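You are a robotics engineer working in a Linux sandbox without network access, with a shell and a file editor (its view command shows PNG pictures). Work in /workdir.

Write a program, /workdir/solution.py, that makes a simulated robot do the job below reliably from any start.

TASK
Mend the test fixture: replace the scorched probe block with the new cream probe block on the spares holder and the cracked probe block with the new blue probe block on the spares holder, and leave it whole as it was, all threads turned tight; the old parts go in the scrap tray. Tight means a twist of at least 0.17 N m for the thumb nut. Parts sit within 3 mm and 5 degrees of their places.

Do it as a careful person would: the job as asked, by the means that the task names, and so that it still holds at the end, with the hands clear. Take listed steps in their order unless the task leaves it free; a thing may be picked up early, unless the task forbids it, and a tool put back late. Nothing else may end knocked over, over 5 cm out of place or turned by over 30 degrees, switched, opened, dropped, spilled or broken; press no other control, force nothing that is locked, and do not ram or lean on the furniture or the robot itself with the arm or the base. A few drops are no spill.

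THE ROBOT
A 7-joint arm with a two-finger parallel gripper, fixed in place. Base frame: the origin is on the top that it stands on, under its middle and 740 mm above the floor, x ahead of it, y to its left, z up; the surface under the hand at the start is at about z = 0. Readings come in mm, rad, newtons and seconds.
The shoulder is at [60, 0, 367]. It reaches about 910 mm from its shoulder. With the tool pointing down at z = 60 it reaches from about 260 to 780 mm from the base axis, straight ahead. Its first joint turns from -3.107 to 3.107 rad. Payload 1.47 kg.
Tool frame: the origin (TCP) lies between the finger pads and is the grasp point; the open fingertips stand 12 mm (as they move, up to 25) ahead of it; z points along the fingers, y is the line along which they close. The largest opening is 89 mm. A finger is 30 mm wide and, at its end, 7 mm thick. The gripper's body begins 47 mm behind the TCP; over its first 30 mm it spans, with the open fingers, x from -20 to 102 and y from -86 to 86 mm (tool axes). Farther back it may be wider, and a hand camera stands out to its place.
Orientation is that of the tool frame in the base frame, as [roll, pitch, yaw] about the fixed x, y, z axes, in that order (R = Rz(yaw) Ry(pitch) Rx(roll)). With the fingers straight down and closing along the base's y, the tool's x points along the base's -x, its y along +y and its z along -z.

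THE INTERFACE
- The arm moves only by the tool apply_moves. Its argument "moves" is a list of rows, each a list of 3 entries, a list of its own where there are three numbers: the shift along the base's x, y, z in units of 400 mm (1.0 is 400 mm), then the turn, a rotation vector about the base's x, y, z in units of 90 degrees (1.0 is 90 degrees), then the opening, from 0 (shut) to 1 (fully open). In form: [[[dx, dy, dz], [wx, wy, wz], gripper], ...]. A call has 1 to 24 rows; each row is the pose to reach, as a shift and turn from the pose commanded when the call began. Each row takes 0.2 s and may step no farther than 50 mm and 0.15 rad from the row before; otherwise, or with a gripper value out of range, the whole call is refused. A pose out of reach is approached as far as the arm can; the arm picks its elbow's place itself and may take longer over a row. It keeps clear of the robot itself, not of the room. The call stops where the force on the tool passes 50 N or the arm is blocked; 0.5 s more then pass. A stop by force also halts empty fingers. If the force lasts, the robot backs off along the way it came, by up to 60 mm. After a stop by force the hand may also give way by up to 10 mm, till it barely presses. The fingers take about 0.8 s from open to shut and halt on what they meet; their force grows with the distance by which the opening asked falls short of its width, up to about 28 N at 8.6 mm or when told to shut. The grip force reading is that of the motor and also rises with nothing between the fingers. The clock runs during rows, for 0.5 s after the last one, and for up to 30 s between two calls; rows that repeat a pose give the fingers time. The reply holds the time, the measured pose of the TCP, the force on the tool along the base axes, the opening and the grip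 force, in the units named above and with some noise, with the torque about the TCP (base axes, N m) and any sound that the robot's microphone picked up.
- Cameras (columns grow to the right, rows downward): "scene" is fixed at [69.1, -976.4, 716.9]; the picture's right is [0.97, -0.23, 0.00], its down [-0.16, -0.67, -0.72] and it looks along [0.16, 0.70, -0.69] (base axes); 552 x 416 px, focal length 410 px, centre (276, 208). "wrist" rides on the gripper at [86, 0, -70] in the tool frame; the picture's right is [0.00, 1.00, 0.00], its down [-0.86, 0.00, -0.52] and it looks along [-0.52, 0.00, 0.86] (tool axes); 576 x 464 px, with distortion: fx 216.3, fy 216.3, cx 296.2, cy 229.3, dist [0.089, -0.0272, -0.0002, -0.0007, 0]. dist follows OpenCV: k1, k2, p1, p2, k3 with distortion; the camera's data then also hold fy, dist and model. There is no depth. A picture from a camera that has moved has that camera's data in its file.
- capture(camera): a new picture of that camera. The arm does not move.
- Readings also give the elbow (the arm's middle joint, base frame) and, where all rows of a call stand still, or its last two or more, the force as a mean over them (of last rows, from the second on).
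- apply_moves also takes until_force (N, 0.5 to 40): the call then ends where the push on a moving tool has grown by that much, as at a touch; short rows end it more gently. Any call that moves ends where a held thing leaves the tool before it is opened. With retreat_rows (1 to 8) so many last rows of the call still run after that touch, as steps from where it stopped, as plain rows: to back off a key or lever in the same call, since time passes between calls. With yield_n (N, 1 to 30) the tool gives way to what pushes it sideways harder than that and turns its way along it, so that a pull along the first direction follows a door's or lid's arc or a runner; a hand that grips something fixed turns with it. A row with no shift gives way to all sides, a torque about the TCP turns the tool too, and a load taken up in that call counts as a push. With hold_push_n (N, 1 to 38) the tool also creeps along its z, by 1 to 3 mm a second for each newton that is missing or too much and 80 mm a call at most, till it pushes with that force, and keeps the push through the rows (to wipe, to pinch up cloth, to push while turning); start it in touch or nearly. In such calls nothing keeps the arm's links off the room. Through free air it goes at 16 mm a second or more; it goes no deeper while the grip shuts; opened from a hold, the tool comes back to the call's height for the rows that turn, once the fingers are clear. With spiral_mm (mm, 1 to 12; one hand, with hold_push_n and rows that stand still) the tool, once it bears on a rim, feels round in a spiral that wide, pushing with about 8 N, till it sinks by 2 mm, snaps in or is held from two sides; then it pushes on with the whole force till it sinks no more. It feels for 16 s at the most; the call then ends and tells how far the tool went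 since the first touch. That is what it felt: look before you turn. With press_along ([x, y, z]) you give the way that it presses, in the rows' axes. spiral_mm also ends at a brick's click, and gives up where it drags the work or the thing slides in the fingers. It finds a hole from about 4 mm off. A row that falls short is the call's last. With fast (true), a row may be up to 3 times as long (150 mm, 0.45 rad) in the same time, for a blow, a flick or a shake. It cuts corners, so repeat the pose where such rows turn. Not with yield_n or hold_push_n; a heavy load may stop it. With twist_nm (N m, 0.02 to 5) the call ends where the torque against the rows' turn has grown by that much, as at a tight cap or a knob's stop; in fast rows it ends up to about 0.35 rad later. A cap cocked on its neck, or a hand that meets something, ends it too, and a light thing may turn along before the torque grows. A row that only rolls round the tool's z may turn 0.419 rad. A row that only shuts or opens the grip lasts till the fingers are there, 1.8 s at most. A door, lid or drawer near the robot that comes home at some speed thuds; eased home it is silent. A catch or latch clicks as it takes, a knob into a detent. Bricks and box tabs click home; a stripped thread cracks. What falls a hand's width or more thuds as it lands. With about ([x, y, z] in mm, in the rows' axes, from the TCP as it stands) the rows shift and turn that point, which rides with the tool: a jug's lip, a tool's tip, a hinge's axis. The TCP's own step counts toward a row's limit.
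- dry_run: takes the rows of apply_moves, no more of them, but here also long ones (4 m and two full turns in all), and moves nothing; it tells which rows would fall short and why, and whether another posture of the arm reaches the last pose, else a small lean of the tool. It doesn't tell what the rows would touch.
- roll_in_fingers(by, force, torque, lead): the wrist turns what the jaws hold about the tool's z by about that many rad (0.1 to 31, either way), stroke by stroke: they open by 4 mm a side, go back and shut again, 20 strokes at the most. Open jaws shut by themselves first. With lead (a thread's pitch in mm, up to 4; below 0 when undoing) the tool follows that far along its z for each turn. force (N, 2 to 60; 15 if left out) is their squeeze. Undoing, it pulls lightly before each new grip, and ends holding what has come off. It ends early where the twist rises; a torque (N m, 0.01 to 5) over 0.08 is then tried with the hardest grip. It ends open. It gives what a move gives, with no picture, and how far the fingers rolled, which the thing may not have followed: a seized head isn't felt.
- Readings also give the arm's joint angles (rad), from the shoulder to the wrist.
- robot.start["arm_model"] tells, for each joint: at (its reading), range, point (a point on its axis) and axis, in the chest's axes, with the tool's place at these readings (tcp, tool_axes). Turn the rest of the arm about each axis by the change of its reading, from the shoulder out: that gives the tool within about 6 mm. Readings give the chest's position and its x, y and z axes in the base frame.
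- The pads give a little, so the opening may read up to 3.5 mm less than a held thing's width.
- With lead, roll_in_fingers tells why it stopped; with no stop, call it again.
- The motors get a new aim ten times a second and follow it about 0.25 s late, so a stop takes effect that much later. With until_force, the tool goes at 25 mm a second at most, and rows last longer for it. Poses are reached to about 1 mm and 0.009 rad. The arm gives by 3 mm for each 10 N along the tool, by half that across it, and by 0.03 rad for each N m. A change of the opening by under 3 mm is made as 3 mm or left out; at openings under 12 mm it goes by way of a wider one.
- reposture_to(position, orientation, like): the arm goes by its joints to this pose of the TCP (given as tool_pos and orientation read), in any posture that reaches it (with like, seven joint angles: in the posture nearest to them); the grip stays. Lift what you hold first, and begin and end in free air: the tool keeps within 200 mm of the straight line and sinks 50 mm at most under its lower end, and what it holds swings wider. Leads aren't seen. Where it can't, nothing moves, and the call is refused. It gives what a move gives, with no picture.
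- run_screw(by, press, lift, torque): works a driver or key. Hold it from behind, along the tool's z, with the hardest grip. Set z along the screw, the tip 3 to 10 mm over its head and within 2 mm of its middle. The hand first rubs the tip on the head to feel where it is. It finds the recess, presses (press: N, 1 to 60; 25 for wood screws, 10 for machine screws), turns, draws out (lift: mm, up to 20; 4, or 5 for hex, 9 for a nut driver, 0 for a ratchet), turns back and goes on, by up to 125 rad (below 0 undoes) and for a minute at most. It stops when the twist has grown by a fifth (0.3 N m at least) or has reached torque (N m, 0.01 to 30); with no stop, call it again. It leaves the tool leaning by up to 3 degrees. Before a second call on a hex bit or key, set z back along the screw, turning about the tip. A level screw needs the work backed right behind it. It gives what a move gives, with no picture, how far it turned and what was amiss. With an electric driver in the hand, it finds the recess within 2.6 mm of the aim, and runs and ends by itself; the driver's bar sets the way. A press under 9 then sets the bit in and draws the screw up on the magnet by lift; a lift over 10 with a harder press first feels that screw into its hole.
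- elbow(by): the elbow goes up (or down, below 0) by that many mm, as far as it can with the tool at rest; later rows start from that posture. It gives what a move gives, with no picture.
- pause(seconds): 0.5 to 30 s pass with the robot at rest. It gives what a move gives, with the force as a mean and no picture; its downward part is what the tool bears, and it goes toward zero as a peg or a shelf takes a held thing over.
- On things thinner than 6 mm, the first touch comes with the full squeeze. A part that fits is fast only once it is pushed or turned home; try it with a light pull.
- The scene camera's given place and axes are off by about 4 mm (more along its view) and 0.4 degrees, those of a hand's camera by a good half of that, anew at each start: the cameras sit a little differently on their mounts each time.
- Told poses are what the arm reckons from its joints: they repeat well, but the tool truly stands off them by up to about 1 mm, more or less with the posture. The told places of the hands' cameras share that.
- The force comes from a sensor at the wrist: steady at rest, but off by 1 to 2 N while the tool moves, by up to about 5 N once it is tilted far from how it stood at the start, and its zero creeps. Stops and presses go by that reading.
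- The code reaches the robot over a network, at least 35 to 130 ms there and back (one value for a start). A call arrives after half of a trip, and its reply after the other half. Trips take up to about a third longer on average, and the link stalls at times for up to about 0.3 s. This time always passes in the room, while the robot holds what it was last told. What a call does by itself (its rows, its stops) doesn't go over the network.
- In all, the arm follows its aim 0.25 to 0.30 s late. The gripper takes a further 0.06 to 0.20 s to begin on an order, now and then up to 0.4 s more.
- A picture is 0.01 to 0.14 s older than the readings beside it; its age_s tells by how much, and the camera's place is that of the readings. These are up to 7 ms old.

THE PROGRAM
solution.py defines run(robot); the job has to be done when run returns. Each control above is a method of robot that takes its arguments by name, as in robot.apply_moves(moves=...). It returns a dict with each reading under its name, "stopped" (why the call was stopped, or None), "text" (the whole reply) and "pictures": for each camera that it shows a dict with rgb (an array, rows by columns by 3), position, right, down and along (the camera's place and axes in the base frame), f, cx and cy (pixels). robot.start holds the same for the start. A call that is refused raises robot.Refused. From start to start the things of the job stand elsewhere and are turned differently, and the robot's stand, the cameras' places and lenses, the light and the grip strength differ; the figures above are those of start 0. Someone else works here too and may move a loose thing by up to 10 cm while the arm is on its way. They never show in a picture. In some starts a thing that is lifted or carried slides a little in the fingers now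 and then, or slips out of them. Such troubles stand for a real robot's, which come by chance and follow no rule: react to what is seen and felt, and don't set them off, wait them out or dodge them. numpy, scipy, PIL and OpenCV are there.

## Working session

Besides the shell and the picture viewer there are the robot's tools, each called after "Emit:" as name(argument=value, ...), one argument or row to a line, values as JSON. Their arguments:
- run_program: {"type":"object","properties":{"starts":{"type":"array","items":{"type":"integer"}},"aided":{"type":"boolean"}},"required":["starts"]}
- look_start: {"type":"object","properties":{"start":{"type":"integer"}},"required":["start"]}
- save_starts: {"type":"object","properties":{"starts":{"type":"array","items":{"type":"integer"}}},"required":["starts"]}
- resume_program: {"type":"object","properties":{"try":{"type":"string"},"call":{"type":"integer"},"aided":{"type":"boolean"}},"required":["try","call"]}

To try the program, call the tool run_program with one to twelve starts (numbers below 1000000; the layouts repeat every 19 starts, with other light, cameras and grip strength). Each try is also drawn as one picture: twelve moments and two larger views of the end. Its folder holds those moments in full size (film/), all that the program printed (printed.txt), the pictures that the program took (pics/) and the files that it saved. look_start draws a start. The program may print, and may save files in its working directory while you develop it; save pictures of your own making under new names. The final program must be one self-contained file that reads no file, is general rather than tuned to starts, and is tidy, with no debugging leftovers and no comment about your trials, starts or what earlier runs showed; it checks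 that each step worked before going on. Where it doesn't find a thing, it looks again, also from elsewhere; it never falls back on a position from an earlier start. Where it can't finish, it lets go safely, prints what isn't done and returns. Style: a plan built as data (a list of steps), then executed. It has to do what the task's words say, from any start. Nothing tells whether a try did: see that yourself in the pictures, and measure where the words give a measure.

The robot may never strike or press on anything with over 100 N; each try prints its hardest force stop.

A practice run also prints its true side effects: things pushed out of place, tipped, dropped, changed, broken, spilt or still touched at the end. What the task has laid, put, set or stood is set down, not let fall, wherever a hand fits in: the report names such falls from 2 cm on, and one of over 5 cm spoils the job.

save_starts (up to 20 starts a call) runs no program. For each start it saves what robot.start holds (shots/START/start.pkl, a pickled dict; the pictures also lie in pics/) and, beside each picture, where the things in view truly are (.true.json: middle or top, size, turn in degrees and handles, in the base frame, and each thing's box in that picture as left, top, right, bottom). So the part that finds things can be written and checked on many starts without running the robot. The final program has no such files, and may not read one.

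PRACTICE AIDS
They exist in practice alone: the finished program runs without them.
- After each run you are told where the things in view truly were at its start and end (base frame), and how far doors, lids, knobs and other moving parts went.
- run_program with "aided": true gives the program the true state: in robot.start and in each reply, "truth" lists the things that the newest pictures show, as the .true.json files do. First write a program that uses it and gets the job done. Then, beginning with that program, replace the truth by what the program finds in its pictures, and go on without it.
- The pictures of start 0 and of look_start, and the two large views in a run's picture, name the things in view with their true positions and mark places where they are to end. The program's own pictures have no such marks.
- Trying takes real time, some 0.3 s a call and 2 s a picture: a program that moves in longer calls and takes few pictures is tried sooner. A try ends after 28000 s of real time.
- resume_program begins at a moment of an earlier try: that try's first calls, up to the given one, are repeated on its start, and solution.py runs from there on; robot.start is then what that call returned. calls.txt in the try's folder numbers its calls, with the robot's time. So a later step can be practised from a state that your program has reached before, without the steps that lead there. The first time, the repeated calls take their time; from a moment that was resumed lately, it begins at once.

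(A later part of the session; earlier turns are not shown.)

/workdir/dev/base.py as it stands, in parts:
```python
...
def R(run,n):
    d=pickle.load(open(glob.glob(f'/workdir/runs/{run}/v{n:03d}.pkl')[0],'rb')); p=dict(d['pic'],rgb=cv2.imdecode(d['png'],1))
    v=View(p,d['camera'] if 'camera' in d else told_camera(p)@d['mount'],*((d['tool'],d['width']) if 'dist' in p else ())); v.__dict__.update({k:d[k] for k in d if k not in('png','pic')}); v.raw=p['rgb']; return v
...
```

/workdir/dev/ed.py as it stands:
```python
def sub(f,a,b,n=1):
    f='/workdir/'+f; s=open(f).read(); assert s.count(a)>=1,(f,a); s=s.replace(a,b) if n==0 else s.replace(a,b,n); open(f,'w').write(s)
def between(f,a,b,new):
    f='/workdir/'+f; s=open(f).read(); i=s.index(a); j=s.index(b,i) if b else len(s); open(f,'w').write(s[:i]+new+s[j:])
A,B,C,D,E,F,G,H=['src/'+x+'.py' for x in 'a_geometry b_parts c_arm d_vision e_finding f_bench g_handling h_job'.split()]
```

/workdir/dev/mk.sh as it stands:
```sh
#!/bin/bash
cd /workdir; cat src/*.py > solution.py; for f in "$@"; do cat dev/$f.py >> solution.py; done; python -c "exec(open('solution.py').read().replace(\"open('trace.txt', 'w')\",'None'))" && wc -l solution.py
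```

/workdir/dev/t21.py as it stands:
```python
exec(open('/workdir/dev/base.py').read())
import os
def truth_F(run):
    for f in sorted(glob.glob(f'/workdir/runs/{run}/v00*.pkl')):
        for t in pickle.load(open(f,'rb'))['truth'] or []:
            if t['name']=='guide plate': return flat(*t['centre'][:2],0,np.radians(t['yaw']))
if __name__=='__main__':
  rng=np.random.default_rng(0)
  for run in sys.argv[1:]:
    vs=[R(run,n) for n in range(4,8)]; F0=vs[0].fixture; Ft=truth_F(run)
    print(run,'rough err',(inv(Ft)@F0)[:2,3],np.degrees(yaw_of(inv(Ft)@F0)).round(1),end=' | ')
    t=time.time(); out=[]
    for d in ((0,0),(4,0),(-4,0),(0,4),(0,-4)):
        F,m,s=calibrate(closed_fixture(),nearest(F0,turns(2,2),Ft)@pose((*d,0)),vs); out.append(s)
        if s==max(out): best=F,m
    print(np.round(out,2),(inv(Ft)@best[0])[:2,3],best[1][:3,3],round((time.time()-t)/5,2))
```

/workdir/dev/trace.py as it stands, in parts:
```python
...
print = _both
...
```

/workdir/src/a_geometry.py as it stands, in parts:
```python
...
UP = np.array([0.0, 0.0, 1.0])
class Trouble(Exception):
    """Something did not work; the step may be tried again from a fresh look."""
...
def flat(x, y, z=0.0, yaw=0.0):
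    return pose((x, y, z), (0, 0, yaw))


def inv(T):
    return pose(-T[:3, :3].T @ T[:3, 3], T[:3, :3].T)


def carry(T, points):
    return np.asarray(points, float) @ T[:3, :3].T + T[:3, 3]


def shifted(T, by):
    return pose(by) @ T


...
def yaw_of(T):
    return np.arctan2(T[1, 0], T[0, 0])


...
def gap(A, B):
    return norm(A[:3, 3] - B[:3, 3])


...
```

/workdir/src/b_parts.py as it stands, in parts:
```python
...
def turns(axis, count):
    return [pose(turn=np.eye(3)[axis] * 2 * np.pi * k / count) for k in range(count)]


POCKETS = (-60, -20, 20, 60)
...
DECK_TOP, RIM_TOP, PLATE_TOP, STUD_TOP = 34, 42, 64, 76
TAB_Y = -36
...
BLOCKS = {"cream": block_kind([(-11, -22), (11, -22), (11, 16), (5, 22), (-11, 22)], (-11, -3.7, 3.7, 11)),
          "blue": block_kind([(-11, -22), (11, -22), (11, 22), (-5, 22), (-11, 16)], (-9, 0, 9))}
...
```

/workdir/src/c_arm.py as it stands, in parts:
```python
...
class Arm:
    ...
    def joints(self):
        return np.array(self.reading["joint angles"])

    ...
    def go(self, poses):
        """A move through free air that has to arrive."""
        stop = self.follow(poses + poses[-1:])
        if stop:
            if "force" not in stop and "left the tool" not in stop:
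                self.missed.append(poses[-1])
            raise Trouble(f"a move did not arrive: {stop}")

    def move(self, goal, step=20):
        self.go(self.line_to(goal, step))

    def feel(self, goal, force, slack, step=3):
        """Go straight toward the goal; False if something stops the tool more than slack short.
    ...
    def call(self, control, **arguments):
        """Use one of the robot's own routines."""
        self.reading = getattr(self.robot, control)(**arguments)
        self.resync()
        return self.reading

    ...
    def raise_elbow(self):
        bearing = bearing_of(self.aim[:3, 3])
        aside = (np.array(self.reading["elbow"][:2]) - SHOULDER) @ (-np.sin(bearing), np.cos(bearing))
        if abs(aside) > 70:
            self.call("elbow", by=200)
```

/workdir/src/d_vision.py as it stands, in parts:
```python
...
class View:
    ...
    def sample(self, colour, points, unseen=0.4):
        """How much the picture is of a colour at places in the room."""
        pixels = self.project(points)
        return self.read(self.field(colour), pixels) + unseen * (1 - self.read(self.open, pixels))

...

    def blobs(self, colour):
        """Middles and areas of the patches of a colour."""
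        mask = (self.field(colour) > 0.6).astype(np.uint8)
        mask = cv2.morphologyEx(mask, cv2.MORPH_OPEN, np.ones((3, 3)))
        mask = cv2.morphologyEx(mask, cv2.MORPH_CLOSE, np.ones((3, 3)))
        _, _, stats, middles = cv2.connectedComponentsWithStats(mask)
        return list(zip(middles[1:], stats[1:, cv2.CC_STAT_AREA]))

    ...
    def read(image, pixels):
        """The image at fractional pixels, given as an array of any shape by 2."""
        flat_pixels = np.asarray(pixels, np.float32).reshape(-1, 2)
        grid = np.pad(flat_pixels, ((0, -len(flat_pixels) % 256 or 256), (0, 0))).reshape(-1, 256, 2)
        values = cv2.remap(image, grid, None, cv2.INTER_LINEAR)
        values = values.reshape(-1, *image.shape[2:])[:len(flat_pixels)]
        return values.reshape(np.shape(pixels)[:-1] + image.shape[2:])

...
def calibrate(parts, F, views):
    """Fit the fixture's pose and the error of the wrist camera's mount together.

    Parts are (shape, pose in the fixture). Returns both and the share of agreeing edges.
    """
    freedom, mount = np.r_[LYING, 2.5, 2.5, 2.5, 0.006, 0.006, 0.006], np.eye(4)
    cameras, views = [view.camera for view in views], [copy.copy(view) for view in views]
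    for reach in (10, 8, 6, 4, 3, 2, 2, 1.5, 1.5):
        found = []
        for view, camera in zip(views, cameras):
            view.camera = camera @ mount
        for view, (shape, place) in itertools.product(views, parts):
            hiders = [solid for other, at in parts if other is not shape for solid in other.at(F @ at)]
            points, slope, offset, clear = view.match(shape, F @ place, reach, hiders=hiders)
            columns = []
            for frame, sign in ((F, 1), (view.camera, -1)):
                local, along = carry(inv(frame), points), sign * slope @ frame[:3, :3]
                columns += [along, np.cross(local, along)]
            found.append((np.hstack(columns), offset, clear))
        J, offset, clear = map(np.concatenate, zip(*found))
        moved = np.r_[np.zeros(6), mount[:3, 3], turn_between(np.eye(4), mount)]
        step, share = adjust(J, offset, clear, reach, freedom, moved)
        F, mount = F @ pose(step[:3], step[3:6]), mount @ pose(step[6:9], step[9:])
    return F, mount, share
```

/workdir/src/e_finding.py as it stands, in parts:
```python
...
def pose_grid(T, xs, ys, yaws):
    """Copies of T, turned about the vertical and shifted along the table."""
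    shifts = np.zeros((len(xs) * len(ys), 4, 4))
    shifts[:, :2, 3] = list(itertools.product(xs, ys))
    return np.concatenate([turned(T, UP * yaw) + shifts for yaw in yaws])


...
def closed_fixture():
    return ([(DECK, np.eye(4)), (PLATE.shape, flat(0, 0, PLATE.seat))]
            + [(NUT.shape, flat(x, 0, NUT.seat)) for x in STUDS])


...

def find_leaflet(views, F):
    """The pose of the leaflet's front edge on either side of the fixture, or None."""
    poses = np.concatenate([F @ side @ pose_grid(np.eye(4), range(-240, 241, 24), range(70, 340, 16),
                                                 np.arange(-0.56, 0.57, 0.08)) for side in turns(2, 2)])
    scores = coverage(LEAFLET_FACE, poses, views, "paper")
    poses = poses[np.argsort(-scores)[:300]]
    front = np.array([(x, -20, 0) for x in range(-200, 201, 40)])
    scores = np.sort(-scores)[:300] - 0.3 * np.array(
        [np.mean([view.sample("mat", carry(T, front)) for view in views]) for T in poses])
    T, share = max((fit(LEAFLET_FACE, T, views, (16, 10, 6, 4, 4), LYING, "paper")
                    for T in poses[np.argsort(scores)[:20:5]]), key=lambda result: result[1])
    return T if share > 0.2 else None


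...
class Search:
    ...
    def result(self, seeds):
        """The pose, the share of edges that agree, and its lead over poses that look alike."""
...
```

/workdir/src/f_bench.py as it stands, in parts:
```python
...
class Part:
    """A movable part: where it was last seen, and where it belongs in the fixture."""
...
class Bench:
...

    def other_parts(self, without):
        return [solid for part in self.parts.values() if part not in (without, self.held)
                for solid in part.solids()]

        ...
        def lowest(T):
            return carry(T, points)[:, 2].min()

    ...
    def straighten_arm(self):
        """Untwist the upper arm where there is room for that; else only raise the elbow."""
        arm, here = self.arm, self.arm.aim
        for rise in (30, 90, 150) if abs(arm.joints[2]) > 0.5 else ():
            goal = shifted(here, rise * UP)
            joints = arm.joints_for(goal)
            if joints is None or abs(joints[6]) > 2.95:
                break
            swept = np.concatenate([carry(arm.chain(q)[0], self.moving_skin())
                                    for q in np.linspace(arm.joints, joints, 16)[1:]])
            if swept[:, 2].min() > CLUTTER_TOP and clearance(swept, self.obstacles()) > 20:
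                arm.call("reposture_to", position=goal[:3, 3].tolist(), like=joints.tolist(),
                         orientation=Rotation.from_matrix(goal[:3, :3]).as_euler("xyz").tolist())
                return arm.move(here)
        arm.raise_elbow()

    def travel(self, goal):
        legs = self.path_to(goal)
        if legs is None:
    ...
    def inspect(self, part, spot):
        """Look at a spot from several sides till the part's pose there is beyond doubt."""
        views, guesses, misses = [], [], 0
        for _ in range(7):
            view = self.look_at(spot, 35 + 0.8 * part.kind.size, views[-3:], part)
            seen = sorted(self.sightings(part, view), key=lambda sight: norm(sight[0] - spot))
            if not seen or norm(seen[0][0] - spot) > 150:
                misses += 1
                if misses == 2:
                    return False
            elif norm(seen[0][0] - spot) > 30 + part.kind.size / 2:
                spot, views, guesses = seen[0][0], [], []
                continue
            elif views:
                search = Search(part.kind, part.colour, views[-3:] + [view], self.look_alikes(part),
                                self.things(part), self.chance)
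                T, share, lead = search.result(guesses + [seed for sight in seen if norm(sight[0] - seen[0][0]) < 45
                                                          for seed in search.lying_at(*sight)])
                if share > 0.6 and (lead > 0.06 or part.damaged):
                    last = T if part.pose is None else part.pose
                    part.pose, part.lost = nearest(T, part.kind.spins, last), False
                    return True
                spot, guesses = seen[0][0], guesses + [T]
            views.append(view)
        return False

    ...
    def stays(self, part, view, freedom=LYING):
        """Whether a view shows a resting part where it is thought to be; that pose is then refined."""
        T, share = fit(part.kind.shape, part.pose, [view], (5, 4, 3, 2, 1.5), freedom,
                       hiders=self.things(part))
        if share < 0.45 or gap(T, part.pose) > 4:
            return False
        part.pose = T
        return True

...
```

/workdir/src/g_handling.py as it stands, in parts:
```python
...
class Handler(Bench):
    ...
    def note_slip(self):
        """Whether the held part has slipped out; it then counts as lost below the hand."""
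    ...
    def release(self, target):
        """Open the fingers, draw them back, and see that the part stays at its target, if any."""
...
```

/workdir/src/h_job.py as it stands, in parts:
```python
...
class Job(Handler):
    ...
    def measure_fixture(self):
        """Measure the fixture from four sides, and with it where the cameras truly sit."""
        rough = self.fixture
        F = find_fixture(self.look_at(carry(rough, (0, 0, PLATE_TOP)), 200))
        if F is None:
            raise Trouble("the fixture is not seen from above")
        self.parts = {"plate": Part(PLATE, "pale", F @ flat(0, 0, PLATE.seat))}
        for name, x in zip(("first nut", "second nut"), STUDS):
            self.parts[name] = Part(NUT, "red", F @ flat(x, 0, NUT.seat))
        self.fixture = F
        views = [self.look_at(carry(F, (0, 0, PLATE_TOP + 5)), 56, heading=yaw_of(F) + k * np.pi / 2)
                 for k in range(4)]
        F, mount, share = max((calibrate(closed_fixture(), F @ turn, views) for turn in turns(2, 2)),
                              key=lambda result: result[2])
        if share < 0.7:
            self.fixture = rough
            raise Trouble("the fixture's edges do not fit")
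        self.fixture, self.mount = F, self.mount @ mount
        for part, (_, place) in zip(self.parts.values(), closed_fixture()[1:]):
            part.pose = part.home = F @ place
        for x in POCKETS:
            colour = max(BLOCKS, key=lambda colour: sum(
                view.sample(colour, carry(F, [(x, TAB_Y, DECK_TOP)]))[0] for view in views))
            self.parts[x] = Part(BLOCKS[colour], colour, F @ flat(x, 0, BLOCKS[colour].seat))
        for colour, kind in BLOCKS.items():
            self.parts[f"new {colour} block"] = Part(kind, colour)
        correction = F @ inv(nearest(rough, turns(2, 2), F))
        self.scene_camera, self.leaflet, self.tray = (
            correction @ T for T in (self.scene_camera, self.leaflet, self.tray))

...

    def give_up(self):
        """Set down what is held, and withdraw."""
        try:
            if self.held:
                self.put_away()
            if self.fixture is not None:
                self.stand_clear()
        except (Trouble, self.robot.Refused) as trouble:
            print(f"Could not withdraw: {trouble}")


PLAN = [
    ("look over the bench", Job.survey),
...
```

```bash
cd /workdir; cat > /tmp/e.py <<'EOF'
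exec(open('/workdir/dev/ed.py').read())
between(H,'''        F, mount, share = max((calibrate(''','''        for colour, kind in BLOCKS.items():
            self.parts[f"new''','''        seeds = pose_grid(F, (-4, 0, 4), (-4, 0, 4), (0, np.pi))
        F, mount, share = max((calibrate(closed_fixture(), seed, views) for seed in seeds),
                              key=lambda result: result[2])
        colours = tab_colours(F, [view.moved(mount) for view in views])
        if share < 0.66 or sorted(colours) != ["blue", "blue", "cream", "cream"]:
            self.fixture = rough
            raise Trouble("the fixture's edges do not fit")
        self.fixture, self.mount = F, self.mount @ mount
        for part, (_, place) in zip(self.parts.values(), closed_fixture()[1:]):
            part.pose = part.home = F @ place
        for x, colour in zip(POCKETS, colours):
            self.parts[x] = Part(BLOCKS[colour], colour, F @ flat(x, 0, BLOCKS[colour].seat))
''')
sub(D,'''    def blobs(self, colour):''','''    def moved(self, by):
        """The same picture with the camera's pose corrected in its own frame."""
        view = copy.copy(self)
        view.camera = self.camera @ by
        return view

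    def blobs(self, colour):''')
sub(D,'''    cameras, views = [view.camera for view in views], [copy.copy(view) for view in views]
''','')
sub(D,'''        for view, camera in zip(views, cameras):
            view.camera = camera @ mount
        for view, (shape, place) in itertools.product(views, parts):''','''        for view, (shape, place) in itertools.product([view.moved(mount) for view in views], parts):''')
sub(E,'''def find_leaflet(''','''def tab_colours(F, views):
    """The colour of the tab in front of each pocket, or "none"."""
    colours = []
    for x in POCKETS:
        tab = carry(F, [(x + dx, TAB_Y, DECK_TOP) for dx in (-5, 0, 5)])
        shares = {colour: max(view.sample(colour, tab, unseen=0).mean() for view in views) for colour in BLOCKS}
        shares["none"] = 0.4
        colours.append(max(shares, key=shares.get))
    return colours


def find_leaflet(''')
between(F,'''                arm.call("reposture_to"''','''        arm.raise_elbow()

    def travel''','''                try:
                    arm.call("reposture_to", position=goal[:3, 3].tolist(), like=joints.tolist(),
                             orientation=Rotation.from_matrix(goal[:3, :3]).as_euler("xyz").tolist())
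                except self.robot.Refused:
                    break
                return arm.move(here)
''')
EOF
python /tmp/e.py; cat > dev/t22.py <<'EOF'
exec(open('/workdir/dev/t21.py').read().split("if __name__")[0])
for run in sys.argv[1:]:
    vs=[R(run,n) for n in range(4,8)]; F=vs[0].fixture; Ft=truth_F(run); t=time.time()
    seeds = pose_grid(F, (-4, 0, 4), (-4, 0, 4), (0, np.pi))
    rs=[calibrate(closed_fixture(), seed, vs) for seed in seeds]
    F, mount, share = max(rs,key=lambda r:r[2]); vv=[v.moved(mount) for v in vs]
    def sh(F): return np.array([[max(v.sample(c,carry(F,[(x+dx,TAB_Y,DECK_TOP) for dx in (-5,0,5)]),0).mean() for v in vv) for c in BLOCKS] for x in POCKETS]).ravel()
    print(run,round(share,2),sum(r[2]>share-0.02 for r in rs),round(np.degrees(yaw_of(inv(Ft)@F)),1),tab_colours(F,vv),sh(F),sh(F@turns(2,2)[1]).max(),round(time.time()-t,1))
EOF
python dev/t22.py $(ls runs | grep "^0\(18\|22\)") 015_start3
```

```text
018_start0 0.76 7 -0.0 ['cream', 'cream', 'blue', 'blue'] [1.   0.   1.   0.   0.02 1.   0.   1.  ] 0.1289194 3.5
018_start1 0.87 8 -0.1 ['cream', 'cream', 'blue', 'blue'] [1.   0.   1.   0.   0.33 1.   0.16 1.  ] 0.4312319 3.6
018_start18 0.88 6 -0.3 ['cream', 'cream', 'blue', 'blue'] [1.   0.   1.   0.   0.   1.   0.01 1.  ] 0.029785635 3.6
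022_start21 0.87 4 -0.1 ['cream', 'cream', 'blue', 'blue'] [1.   0.   1.   0.   0.02 1.   0.   1.  ] 0.08311767 3.3
022_start23 0.9 6 0.0 ['cream', 'cream', 'blue', 'blue'] [1.   0.   1.   0.   0.03 1.   0.   1.  ] 0.01626277 3.5
022_start25 0.83 5 0.1 ['cream', 'cream', 'blue', 'blue'] [1.   0.   1.   0.   0.31 1.   0.12 1.  ] 0.5511554 3.5
022_start28 0.89 5 -0.0 ['cream', 'cream', 'blue', 'blue'] [1.   0.   1.   0.   0.08 1.   0.   1.  ] 0.32821414 3.6
022_start31 0.88 2 -0.0 ['cream', 'cream', 'blue', 'blue'] [1.   0.   1.   0.   0.1  1.   0.06 1.  ] 0.32171997 3.5
022_start34 0.9 4 0.0 ['cream', 'cream', 'blue', 'blue'] [1.   0.   1.   0.   0.14 1.   0.01 1.  ] 0.18157172 3.4
015_start3 0.88 8 0.1 ['cream', 'cream', 'blue', 'blue'] [1.   0.   1.   0.   0.04 1.   0.   1.  ] 0.041865174 3.4
```

```bash
cd /workdir; cat > /tmp/e.py <<'EOF'
exec(open('/workdir/dev/ed.py').read())
sub(E,'shares["none"] = 0.4','shares["none"] = 0.6')
sub(F,'''    def other_parts(self, without):''','''    def enough(self, share, wanted):
        """Whether a fit is good enough; after many troubles somewhat less will do."""
        return share > wanted * (1 - 0.06 * self.variety)

    def other_parts(self, without):''')
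sub(F,'if share > 0.6 and (lead > 0.06 or part.damaged):','if self.enough(share, 0.6) and (lead > 0.06 or part.damaged):')
sub(F,'if share < 0.45 or gap(T, part.pose) > 4:','if not self.enough(share, 0.45) or gap(T, part.pose) > 4:')
sub(H,'if share < 0.66 or sorted','if not self.enough(share, 0.7) or sorted')
between(H,'    def give_up(self):','PLAN = [','''    def let_go_here(self):
        """Lower what is held straight down till it rests on something, and let go."""
        drop = self.held.kind.lowest(self.arm.tool @ self.in_hand) + 5
        self.arm.feel(shifted(self.arm.aim, -drop * UP), 4, 0)
        self.release(None)

    def give_up(self):
        """Set down what is held, by whichever way works, and withdraw."""
        for way in (self.put_away, self.let_go_here, self.stand_clear):
            try:
                self.note_slip()
                if self.held or way == self.stand_clear and self.fixture is not None:
                    way()
            except (Trouble, self.robot.Refused) as trouble:
                print(f"Trouble while withdrawing: {trouble}")


''')
EOF
python /tmp/e.py; dev/mk.sh trace
```

```text
1786 solution.py
```

Emit:
run_program(
  starts=[21,22,24,26,27,29,30,32,33,35,36],
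  aided=true,
)

```text
start 21: the program ran to its end; ended at 1233 s after 416 calls; force stops 0; side effects: none; picture: runs/023_start21/film.png
truly, at the start (base frame, mm): cream probe block middle [389.0, 49.0, 51.0], turned -45.0 degrees; cream probe block middle [269.0, 155.0, 19.0], turned 1.0 degrees; blue probe block middle [190.0, 34.0, 23.0], turned -34.0 degrees; blue probe block middle [474.0, -35.0, 51.0], turned -45.0 degrees; guide plate middle [431.0, 7.0, 60.0], turned -45.0 degrees; thumb nut middle [352.0, 86.0, 72.0], turned -45.0 degrees; thumb nut middle [511.0, -72.0, 72.0], turned -45.0 degrees; scorched probe block middle [417.0, 21.0, 51.0], turned -45.0 degrees; cracked probe block middle [445.0, -7.0, 51.0], turned -45.0 degrees; scrap top [622.0, -184.0, 4.0], turned -45.0 degrees; torch middle [537.0, -424.0, 22.0], turned -58.0 degrees; scrap tray middle [622.0, -184.0, 18.0], turned -45.0 degrees; spares holder middle [221.0, 100.0, 6.0], turned -74.0 degrees
truly, at the end (base frame, mm): cream probe block middle [389.0, 49.0, 51.0], turned -45.0 degrees; cream probe block middle [417.0, 21.0, 51.0], turned -45.0 degrees; blue probe block middle [446.0, -7.0, 51.0], turned -45.0 degrees; blue probe block middle [474.0, -35.0, 51.0], turned -45.0 degrees; guide plate middle [432.0, 7.0, 60.0], turned -45.0 degrees; thumb nut middle [352.0, 86.0, 72.0], turned -51.0 degrees; thumb nut middle [511.0, -72.0, 72.0], turned -58.0 degrees; scorched probe block middle [641.0, -200.0, 21.0], turned -43.0 degrees; cracked probe block middle [607.0, -168.0, 21.0], turned -45.0 degrees; scrap top [622.0, -184.0, 4.0], turned -45.0 degrees; spares holder middle [221.0, 100.0, 6.0], turned -74.0 degrees; leaflet middle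 [715.0, 139.0, 133.0], turned -43.0 degrees; scrap tray middle [622.0, -184.0, 18.0], turned -45.0 degrees
The fixture is mended.
clock 1232.4 pictures 88

start 22: the program ran to its end; ended at 1151 s after 394 calls; force stops 0; side effects: none; picture: runs/023_start22/film.png
truly, at the start (base frame, mm): cream probe block middle [340.0, 310.0, 51.0], turned 0.0 degrees; cream probe block middle [340.0, 409.0, 17.0], turned 15.0 degrees; blue probe block middle [37.0, 352.0, 17.0], turned 6.0 degrees; blue probe block middle [460.0, 310.0, 51.0], turned 0.0 degrees; guide plate middle [400.0, 310.0, 60.0], turned 0.0 degrees; thumb nut middle [288.0, 310.0, 72.0], turned 0.0 degrees; thumb nut middle [512.0, 310.0, 72.0], turned 0.0 degrees; scorched probe block middle [380.0, 310.0, 51.0], turned 0.0 degrees; cracked probe block middle [420.0, 310.0, 51.0], turned 0.0 degrees; scrap top [670.0, 310.0, 4.0], turned 0.0 degrees; scrap tray middle [670.0, 310.0, 18.0], turned 0.0 degrees; torch middle [780.0, 80.0, 22.0], turned -13.0 degrees
truly, at the end (base frame, mm): cream probe block middle [340.0, 310.0, 51.0], turned 0.0 degrees; cream probe block middle [380.0, 310.0, 51.0], turned 0.0 degrees; blue probe block middle [420.0, 310.0, 51.0], turned 0.0 degrees; blue probe block middle [460.0, 310.0, 51.0], turned 0.0 degrees; guide plate middle [401.0, 310.0, 60.0], turned 0.0 degrees; thumb nut middle [288.0, 310.0, 72.0], turned -7.0 degrees; thumb nut middle [512.0, 310.0, 72.0], turned -24.0 degrees; scorched probe block middle [696.0, 311.0, 21.0], turned 0.0 degrees; cracked probe block middle [647.0, 311.0, 21.0], turned 0.0 degrees; scrap top [670.0, 310.0, 4.0], turned 0.0 degrees; spares holder middle [135.0, 310.0, 6.0],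 turned 0.0 degrees; scrap tray middle [670.0, 310.0, 18.0], turned 0.0 degrees; leaflet middle [510.0, 589.0, 133.0], turned -8.0 degrees
The fixture is mended.
clock 1150.5 pictures 82

start 24: the program ran to its end; ended at 738 s after 298 calls; force stops 0; side effects: none; picture: runs/023_start24/film.png
truly, at the start (base frame, mm): cream probe block middle [424.0, 14.0, 51.0], turned -45.0 degrees; cream probe block middle [367.0, 212.0, 17.0], turned -121.0 degrees; blue probe block middle [497.0, 48.0, 17.0], turned -161.0 degrees; blue probe block middle [509.0, -71.0, 51.0], turned -45.0 degrees; guide plate middle [467.0, -28.0, 60.0], turned -45.0 degrees; thumb nut middle [387.0, 51.0, 72.0], turned -45.0 degrees; thumb nut middle [546.0, -107.0, 72.0], turned -45.0 degrees; scorched probe block middle [453.0, -14.0, 51.0], turned -45.0 degrees; cracked probe block middle [481.0, -42.0, 51.0], turned -45.0 degrees; scrap top [658.0, -219.0, 4.0], turned -45.0 degrees; spares holder middle [279.0, 159.0, 6.0], turned -45.0 degrees; leaflet middle [759.0, 72.0, 133.0], turned -27.0 degrees
truly, at the end (base frame, mm): cream probe block middle [424.0, 14.0, 51.0], turned -45.0 degrees; cream probe block middle [453.0, -14.0, 51.0], turned -44.0 degrees; blue probe block middle [497.0, 48.0, 17.0], turned -161.0 degrees; blue probe block middle [509.0, -71.0, 51.0], turned -45.0 degrees; guide plate middle [316.0, -181.0, 4.0], turned -45.0 degrees; thumb nut middle [331.0, -60.0, 8.0], turned -54.0 degrees; thumb nut middle [465.0, -195.0, 8.0], turned -35.0 degrees; scorched probe block middle [674.0, -237.0, 21.0], turned -43.0 degrees; cracked probe block middle [642.0, -201.0, 21.0], turned -45.0 degrees; scrap top [658.0, -219.0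, 4.0], turned -45.0 degrees; spares holder middle [279.0, 159.0, 6.0], turned -45.0 degrees; scrap tray middle [658.0, -219.0, 18.0], turned -45.0 degrees; leaflet middle [759.0, 72.0, 133.0], turned -27.0 degrees
Trouble (fit the new blue block): no grip suits the part
Trouble (fit the new blue block): no grip suits the part
Trouble (fit the new blue block): no grip suits the part
Trouble (fit the new blue block): no grip suits the part
Trouble (fit the new blue block): no grip suits the part
Trouble (fit the new blue block): no grip suits the part
Trouble (fit the new blue block): no grip suits the part
Trouble (fit the new blue block): no grip suits the part
Trouble (fit the new blue block): no grip suits the part
Trouble (fit the new blue block): no grip suits the part
Trouble (fit the new blue block): no grip suits the part
Trouble (fit the new blue block): no grip suits the part
Not done: fit the new blue block; check that all blocks sit in their pockets; put the guide plate back; screw the first thumb nut tight; screw the second thumb nut tight; check that the scorched block lies in the tray; check that the cracked block lies in the tray; take the hand away
clock 737.6 pictures 82

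start 26: the program ran to its end; ended at 1198 s after 400 calls; force stops 0; side effects: none; picture: runs/023_start26/film.png
truly, at the start (base frame, mm): cream probe block middle [190.0, 440.0, 51.0], turned 90.0 degrees; cream probe block middle [369.0, 539.0, 17.0], turned 23.0 degrees; blue probe block middle [287.0, 167.0, 17.0], turned -41.0 degrees; blue probe block middle [190.0, 560.0, 51.0], turned 90.0 degrees; guide plate middle [190.0, 500.0, 60.0], turned 90.0 degrees; thumb nut middle [190.0, 388.0, 72.0], turned 90.0 degrees; thumb nut middle [190.0, 612.0, 72.0], turned 90.0 degrees; scorched probe block middle [190.0, 480.0, 51.0], turned 90.0 degrees; cracked probe block middle [190.0, 520.0, 51.0], turned 90.0 degrees; scrap top [190.0, 770.0, 4.0], turned 90.0 degrees; spares holder middle [190.0, 235.0, 6.0], turned 90.0 degrees
truly, at the end (base frame, mm): cream probe block middle [190.0, 440.0, 51.0], turned 90.0 degrees; cream probe block middle [190.0, 480.0, 51.0], turned 90.0 degrees; blue probe block middle [190.0, 520.0, 51.0], turned 90.0 degrees; blue probe block middle [190.0, 560.0, 51.0], turned 90.0 degrees; guide plate middle [189.0, 501.0, 60.0], turned 90.0 degrees; thumb nut middle [190.0, 388.0, 72.0], turned 58.0 degrees; thumb nut middle [190.0, 612.0, 72.0], turned 78.0 degrees; scorched probe block middle [190.0, 744.0, 21.0], turned 90.0 degrees; cracked probe block middle [190.0, 796.0, 21.0], turned 90.0 degrees; scrap top [190.0, 770.0, 4.0], turned 90.0 degrees; spares holder middle [190.0, 235.0, 6.0], turned 90.0 degrees; leaflet middle [-62.0, 441.0, 133.0], turned 105.0 degrees; scrap tray middle [190.0, 770.0, 18.0], turned 90.0 degrees
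The fixture is mended.
clock 1197.9 pictures 82

start 27: the program ran to its end; ended at 1176 s after 399 calls; force stops 0; side effects: none; picture: runs/023_start27/film.png
truly, at the start (base frame, mm): cream probe block middle [248.0, -375.0, 51.0], turned -45.0 degrees; cream probe block middle [225.0, -216.0, 17.0], turned -164.0 degrees; blue probe block middle [13.0, -328.0, 17.0], turned 8.0 degrees; blue probe block middle [332.0, -460.0, 51.0], turned -45.0 degrees; guide plate middle [290.0, -417.0, 60.0], turned -45.0 degrees; thumb nut middle [211.0, -338.0, 72.0], turned -45.0 degrees; thumb nut middle [369.0, -496.0, 72.0], turned -45.0 degrees; scorched probe block middle [276.0, -403.0, 51.0], turned -45.0 degrees; cracked probe block middle [304.0, -431.0, 51.0], turned -45.0 degrees; scrap top [481.0, -608.0, 4.0], turned -45.0 degrees; spares holder middle [103.0, -230.0, 6.0], turned -45.0 degrees
truly, at the end (base frame, mm): cream probe block middle [248.0, -375.0, 51.0], turned -45.0 degrees; cream probe block middle [276.0, -403.0, 51.0], turned -45.0 degrees; blue probe block middle [304.0, -432.0, 51.0], turned -45.0 degrees; blue probe block middle [332.0, -460.0, 51.0], turned -45.0 degrees; guide plate middle [290.0, -418.0, 60.0], turned -45.0 degrees; thumb nut middle [211.0, -338.0, 72.0], turned -58.0 degrees; thumb nut middle [369.0, -496.0, 72.0], turned -72.0 degrees; scorched probe block middle [453.0, -581.0, 21.0], turned -42.0 degrees; cracked probe block middle [499.0, -628.0, 21.0], turned -45.0 degrees; scrap top [481.0, -608.0, 4.0], turned -45.0 degrees; spares holder middle [103.0, -230.0, 6.0], turned -45.0 degrees; scrap tray middle [481.0, -608.0, 18.0], turned -45.0 degrees; leaflet middle [517.0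, -234.0, 133.0], turned -37.0 degrees
The fixture is mended.
clock 1176.3 pictures 83

start 29: the program ran to its end; ended at 1344 s after 482 calls; force stops 0; side effects: none; picture: runs/023_start29/film.png
truly, at the start (base frame, mm): cream probe block middle [260.0, -340.0, 51.0], turned -90.0 degrees; cream probe block middle [337.0, -421.0, 17.0], turned -21.0 degrees; blue probe block middle [389.0, -244.0, 17.0], turned 43.0 degrees; blue probe block middle [260.0, -460.0, 51.0], turned -90.0 degrees; guide plate middle [260.0, -400.0, 60.0], turned -90.0 degrees; thumb nut middle [260.0, -288.0, 72.0], turned -90.0 degrees; thumb nut middle [260.0, -512.0, 72.0], turned -90.0 degrees; scorched probe block middle [260.0, -380.0, 51.0], turned -90.0 degrees; cracked probe block middle [260.0, -420.0, 51.0], turned -90.0 degrees; scrap top [260.0, -670.0, 4.0], turned -90.0 degrees; torch middle [30.0, -780.0, 22.0], turned -103.0 degrees; scrap tray middle [260.0, -670.0, 18.0], turned -90.0 degrees
truly, at the end (base frame, mm): cream probe block middle [260.0, -340.0, 51.0], turned -90.0 degrees; cream probe block middle [260.0, -380.0, 51.0], turned -90.0 degrees; blue probe block middle [260.0, -420.0, 51.0], turned -90.0 degrees; blue probe block middle [260.0, -460.0, 51.0], turned -90.0 degrees; guide plate middle [260.0, -401.0, 60.0], turned -90.0 degrees; thumb nut middle [260.0, -288.0, 72.0], turned -110.0 degrees; thumb nut middle [260.0, -512.0, 72.0], turned -116.0 degrees; scorched probe block middle [260.0, -647.0, 21.0], turned -91.0 degrees; cracked probe block middle [262.0, -697.0, 21.0], turned -90.0 degrees; scrap top [260.0, -670.0, 4.0], turned -90.0 degrees; scrap tray middle [260.0, -670.0, 18.0], turned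 -90.0 degrees; spares holder middle [260.0, -135.0, 6.0], turned -90.0 degrees; leaflet middle [556.0, -415.0, 133.0], turned -94.0 degrees
Trouble (fit the new cream block): the fingers met something on the way to the part
Trouble (fit the new cream block): the fingers met something on the way to the part
Trouble (fit the new cream block): the fingers met something on the way to the part
Trouble (fit the new cream block): the fingers met something on the way to the part
The fixture is mended.
clock 1343.8 pictures 94

start 30: the program ran to its end; ended at 1209 s after 423 calls; force stops 0; side effects: none; picture: runs/023_start30/film.png
truly, at the start (base frame, mm): cream probe block middle [375.0, 248.0, 51.0], turned 45.0 degrees; cream probe block middle [403.0, 25.0, 17.0], turned -107.0 degrees; blue probe block middle [332.0, 93.0, 17.0], turned -51.0 degrees; blue probe block middle [459.0, 333.0, 51.0], turned 45.0 degrees; guide plate middle [417.0, 290.0, 60.0], turned 45.0 degrees; thumb nut middle [338.0, 211.0, 72.0], turned 45.0 degrees; thumb nut middle [496.0, 369.0, 72.0], turned 45.0 degrees; scorched probe block middle [403.0, 276.0, 51.0], turned 45.0 degrees; cracked probe block middle [431.0, 304.0, 51.0], turned 45.0 degrees; scrap top [608.0, 481.0, 4.0], turned 45.0 degrees; leaflet middle [327.0, 491.0, 133.0], turned 34.0 degrees; spares holder middle [230.0, 103.0, 6.0], turned 45.0 degrees
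truly, at the end (base frame, mm): cream probe block middle [375.0, 248.0, 51.0], turned 45.0 degrees; cream probe block middle [403.0, 276.0, 51.0], turned 45.0 degrees; blue probe block middle [431.0, 304.0, 51.0], turned 45.0 degrees; blue probe block middle [459.0, 333.0, 51.0], turned 45.0 degrees; guide plate middle [417.0, 290.0, 60.0], turned 45.0 degrees; thumb nut middle [338.0, 211.0, 72.0], turned -6.0 degrees; thumb nut middle [496.0, 369.0, 72.0], turned 16.0 degrees; scorched probe block middle [591.0, 464.0, 21.0], turned 44.0 degrees; cracked probe block middle [625.0, 497.0, 21.0], turned 46.0 degrees; scrap top [608.0, 481.0, 4.0], turned 45.0 degrees; leaflet middle [327.0, 491.0, 133.0], turned 34.0 degrees; spares holder middle [230.0, 103.0, 6.0], turned 45.0 degrees; scrap tray middle [608.0, 481.0, 18.0], turned 45.0 degrees
Trouble (fit the new blue block): the part has slid too far in the fingers
The fixture is mended.
clock 1208.8 pictures 89

start 32: the program ran to its end; ended at 1212 s after 413 calls; force stops 0; side effects: none; picture: runs/023_start32/film.png
truly, at the start (base frame, mm): cream probe block middle [248.0, -375.0, 51.0], turned -45.0 degrees; cream probe block middle [259.0, -257.0, 17.0], turned 106.0 degrees; blue probe block middle [17.0, -342.0, 17.0], turned -50.0 degrees; blue probe block middle [332.0, -460.0, 51.0], turned -45.0 degrees; guide plate middle [290.0, -417.0, 60.0], turned -45.0 degrees; thumb nut middle [211.0, -338.0, 72.0], turned -45.0 degrees; thumb nut middle [369.0, -496.0, 72.0], turned -45.0 degrees; scorched probe block middle [276.0, -403.0, 51.0], turned -45.0 degrees; cracked probe block middle [304.0, -431.0, 51.0], turned -45.0 degrees; scrap top [481.0, -608.0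, 4.0], turned -45.0 degrees; leaflet middle [432.0, -162.0, 133.0], turned -53.0 degrees; spares holder middle [103.0, -230.0, 6.0], turned -45.0 degrees; scrap tray middle [481.0, -608.0, 18.0], turned -45.0 degrees
truly, at the end (base frame, mm): cream probe block middle [248.0, -375.0, 51.0], turned -45.0 degrees; cream probe block middle [276.0, -403.0, 51.0], turned -45.0 degrees; blue probe block middle [304.0, -431.0, 51.0], turned -45.0 degrees; blue probe block middle [332.0, -460.0, 51.0], turned -45.0 degrees; guide plate middle [290.0, -417.0, 60.0], turned -45.0 degrees; thumb nut middle [211.0, -338.0, 72.0], turned -69.0 degrees; thumb nut middle [369.0, -496.0, 72.0], turned -73.0 degrees; scorched probe block middle [453.0, -581.0, 21.0], turned -45.0 degrees; cracked probe block middle [499.0, -625.0, 21.0], turned -45.0 degrees; scrap top [481.0, -608.0, 4.0], turned -45.0 degrees; scrap tray middle [481.0, -608.0, 18.0], turned -45.0 degrees; leaflet middle [432.0, -162.0, 133.0], turned -53.0 degrees; spares holder middle [103.0, -230.0, 6.0], turned -45.0 degrees
Trouble (screw the first thumb nut tight): the part is not where it was expected
The fixture is mended.
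clock 1212.1 pictures 86

start 33: the program ran to its end; ended at 1180 s after 397 calls; force stops 0; side effects: none; picture: runs/023_start33/film.png
truly, at the start (base frame, mm): cream probe block middle [390.0, 260.0, 51.0], turned 0.0 degrees; cream probe block middle [316.0, 98.0, 17.0], turned 129.0 degrees; blue probe block middle [185.0, 359.0, 17.0], turned 131.0 degrees; blue probe block middle [510.0, 260.0, 51.0], turned 0.0 degrees; guide plate middle [450.0, 260.0, 60.0], turned 0.0 degrees; thumb nut middle [338.0, 260.0, 72.0], turned 0.0 degrees; thumb nut middle [562.0, 260.0, 72.0], turned 0.0 degrees; scorched probe block middle [430.0, 260.0, 51.0], turned 0.0 degrees; cracked probe block middle [470.0, 260.0, 51.0], turned 0.0 degrees; scrap top [720.0, 260.0, 4.0], turned 0.0 degrees; spares holder middle [185.0, 260.0, 6.0], turned 0.0 degrees
truly, at the end (base frame, mm): cream probe block middle [390.0, 260.0, 51.0], turned 0.0 degrees; cream probe block middle [430.0, 260.0, 51.0], turned 0.0 degrees; blue probe block middle [470.0, 260.0, 51.0], turned 0.0 degrees; blue probe block middle [510.0, 260.0, 51.0], turned 0.0 degrees; guide plate middle [451.0, 261.0, 60.0], turned 0.0 degrees; thumb nut middle [338.0, 260.0, 72.0], turned -51.0 degrees; thumb nut middle [562.0, 260.0, 72.0], turned -24.0 degrees; scorched probe block middle [697.0, 260.0, 21.0], turned 0.0 degrees; cracked probe block middle [747.0, 260.0, 21.0], turned 0.0 degrees; scrap top [720.0, 260.0, 4.0], turned 0.0 degrees; scrap tray middle [720.0, 260.0, 18.0], turned 0.0 degrees; spares holder middle [185.0, 260.0, 6.0], turned 0.0 degrees; leaflet middle [505.0, 551.0, 133.0], turned -1.0 degrees
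The fixture is mended.
clock 1179.8 pictures 82

start 35: the program ran to its end; ended at 1211 s after 432 calls; force stops 0; side effects: none; picture: runs/023_start35/film.png
truly, at the start (base frame, mm): cream probe block middle [390.0, 260.0, 51.0], turned 0.0 degrees; cream probe block middle [269.0, 391.0, 17.0], turned 175.0 degrees; blue probe block middle [99.0, 376.0, 17.0], turned 158.0 degrees; blue probe block middle [510.0, 260.0, 51.0], turned 0.0 degrees; guide plate middle [450.0, 260.0, 60.0], turned 0.0 degrees; thumb nut middle [338.0, 260.0, 72.0], turned 0.0 degrees; thumb nut middle [562.0, 260.0, 72.0], turned 0.0 degrees; scorched probe block middle [430.0, 260.0, 51.0], turned 0.0 degrees; cracked probe block middle [470.0, 260.0, 51.0], turned 0.0 degrees; scrap top [720.0, 260.0, 4.0], turned 0.0 degrees; spares holder middle [185.0, 260.0, 6.0], turned 0.0 degrees
truly, at the end (base frame, mm): cream probe block middle [390.0, 260.0, 51.0], turned 0.0 degrees; cream probe block middle [430.0, 260.0, 51.0], turned 0.0 degrees; blue probe block middle [470.0, 260.0, 51.0], turned 0.0 degrees; blue probe block middle [510.0, 260.0, 51.0], turned 0.0 degrees; guide plate middle [451.0, 260.0, 60.0], turned 0.0 degrees; thumb nut middle [338.0, 260.0, 72.0], turned -48.0 degrees; thumb nut middle [562.0, 260.0, 72.0], turned -18.0 degrees; scorched probe block middle [697.0, 260.0, 21.0], turned -1.0 degrees; cracked probe block middle [746.0, 261.0, 21.0], turned 0.0 degrees; scrap top [720.0, 260.0, 4.0], turned 0.0 degrees; leaflet middle [526.0, 489.0, 133.0], turned -6.0 degrees; spares holder middle [185.0, 260.0, 6.0], turned 0.0 degrees; scrap tray middle [720.0, 260.0, 18.0], turned 0.0 degrees
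Trouble (lay the second thumb nut aside): a move did not arrive: stopped in row 19: the held thing left the tool; the commanded pose is now the measured one
Trouble (screw the first thumb nut tight): the part is not where it was expected
The fixture is mended.
clock 1211.1 pictures 87

start 36: the program ran to its end; ended at 1236 s after 424 calls; force stops 0; side effects: none; picture: runs/023_start36/film.png
truly, at the start (base frame, mm): cream probe block middle [310.0, -340.0, 51.0], turned -90.0 degrees; cream probe block middle [188.0, -159.0, 17.0], turned -73.0 degrees; blue probe block middle [135.0, -466.0, 17.0], turned -111.0 degrees; blue probe block middle [310.0, -460.0, 51.0], turned -90.0 degrees; guide plate middle [310.0, -400.0, 60.0], turned -90.0 degrees; thumb nut middle [310.0, -288.0, 72.0], turned -90.0 degrees; thumb nut middle [310.0, -512.0, 72.0], turned -90.0 degrees; scorched probe block middle [310.0, -380.0, 51.0], turned -90.0 degrees; cracked probe block middle [310.0, -420.0, 51.0], turned -90.0 degrees; scrap top [310.0, -670.0, 4.0], turned -90.0 degrees; spares holder middle [310.0, -135.0, 6.0], turned -90.0 degrees; leaflet middle [631.0, -473.0, 133.0], turned -93.0 degrees
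truly, at the end (base frame, mm): cream probe block middle [310.0, -340.0, 51.0], turned -90.0 degrees; cream probe block middle [310.0, -380.0, 51.0], turned -90.0 degrees; blue probe block middle [310.0, -420.0, 51.0], turned -90.0 degrees; blue probe block middle [310.0, -460.0, 51.0], turned -90.0 degrees; guide plate middle [310.0, -401.0, 60.0], turned -90.0 degrees; thumb nut middle [310.0, -288.0, 72.0], turned -115.0 degrees; thumb nut middle [310.0, -512.0, 72.0], turned -130.0 degrees; scorched probe block middle [334.0, -665.0, 21.0], turned -91.0 degrees; cracked probe block middle [311.0, -697.0, 21.0], turned -90.0 degrees; scrap top [310.0, -670.0, 4.0], turned -90.0 degrees; scrap tray middle [310.0, -670.0, 18.0], turned -90.0 degrees; spares holder middle [310.0, -135.0, 6.0], turned -90.0 degrees; leaflet middle [631.0, -473.0, 133.0], turned -93.0 degrees
Trouble (find the new cream block): a move did not arrive: it ended elsewhere
Trouble (find the new cream block): a move did not arrive: it ended elsewhere
The fixture is mended.
clock 1235.8 pictures 92
```

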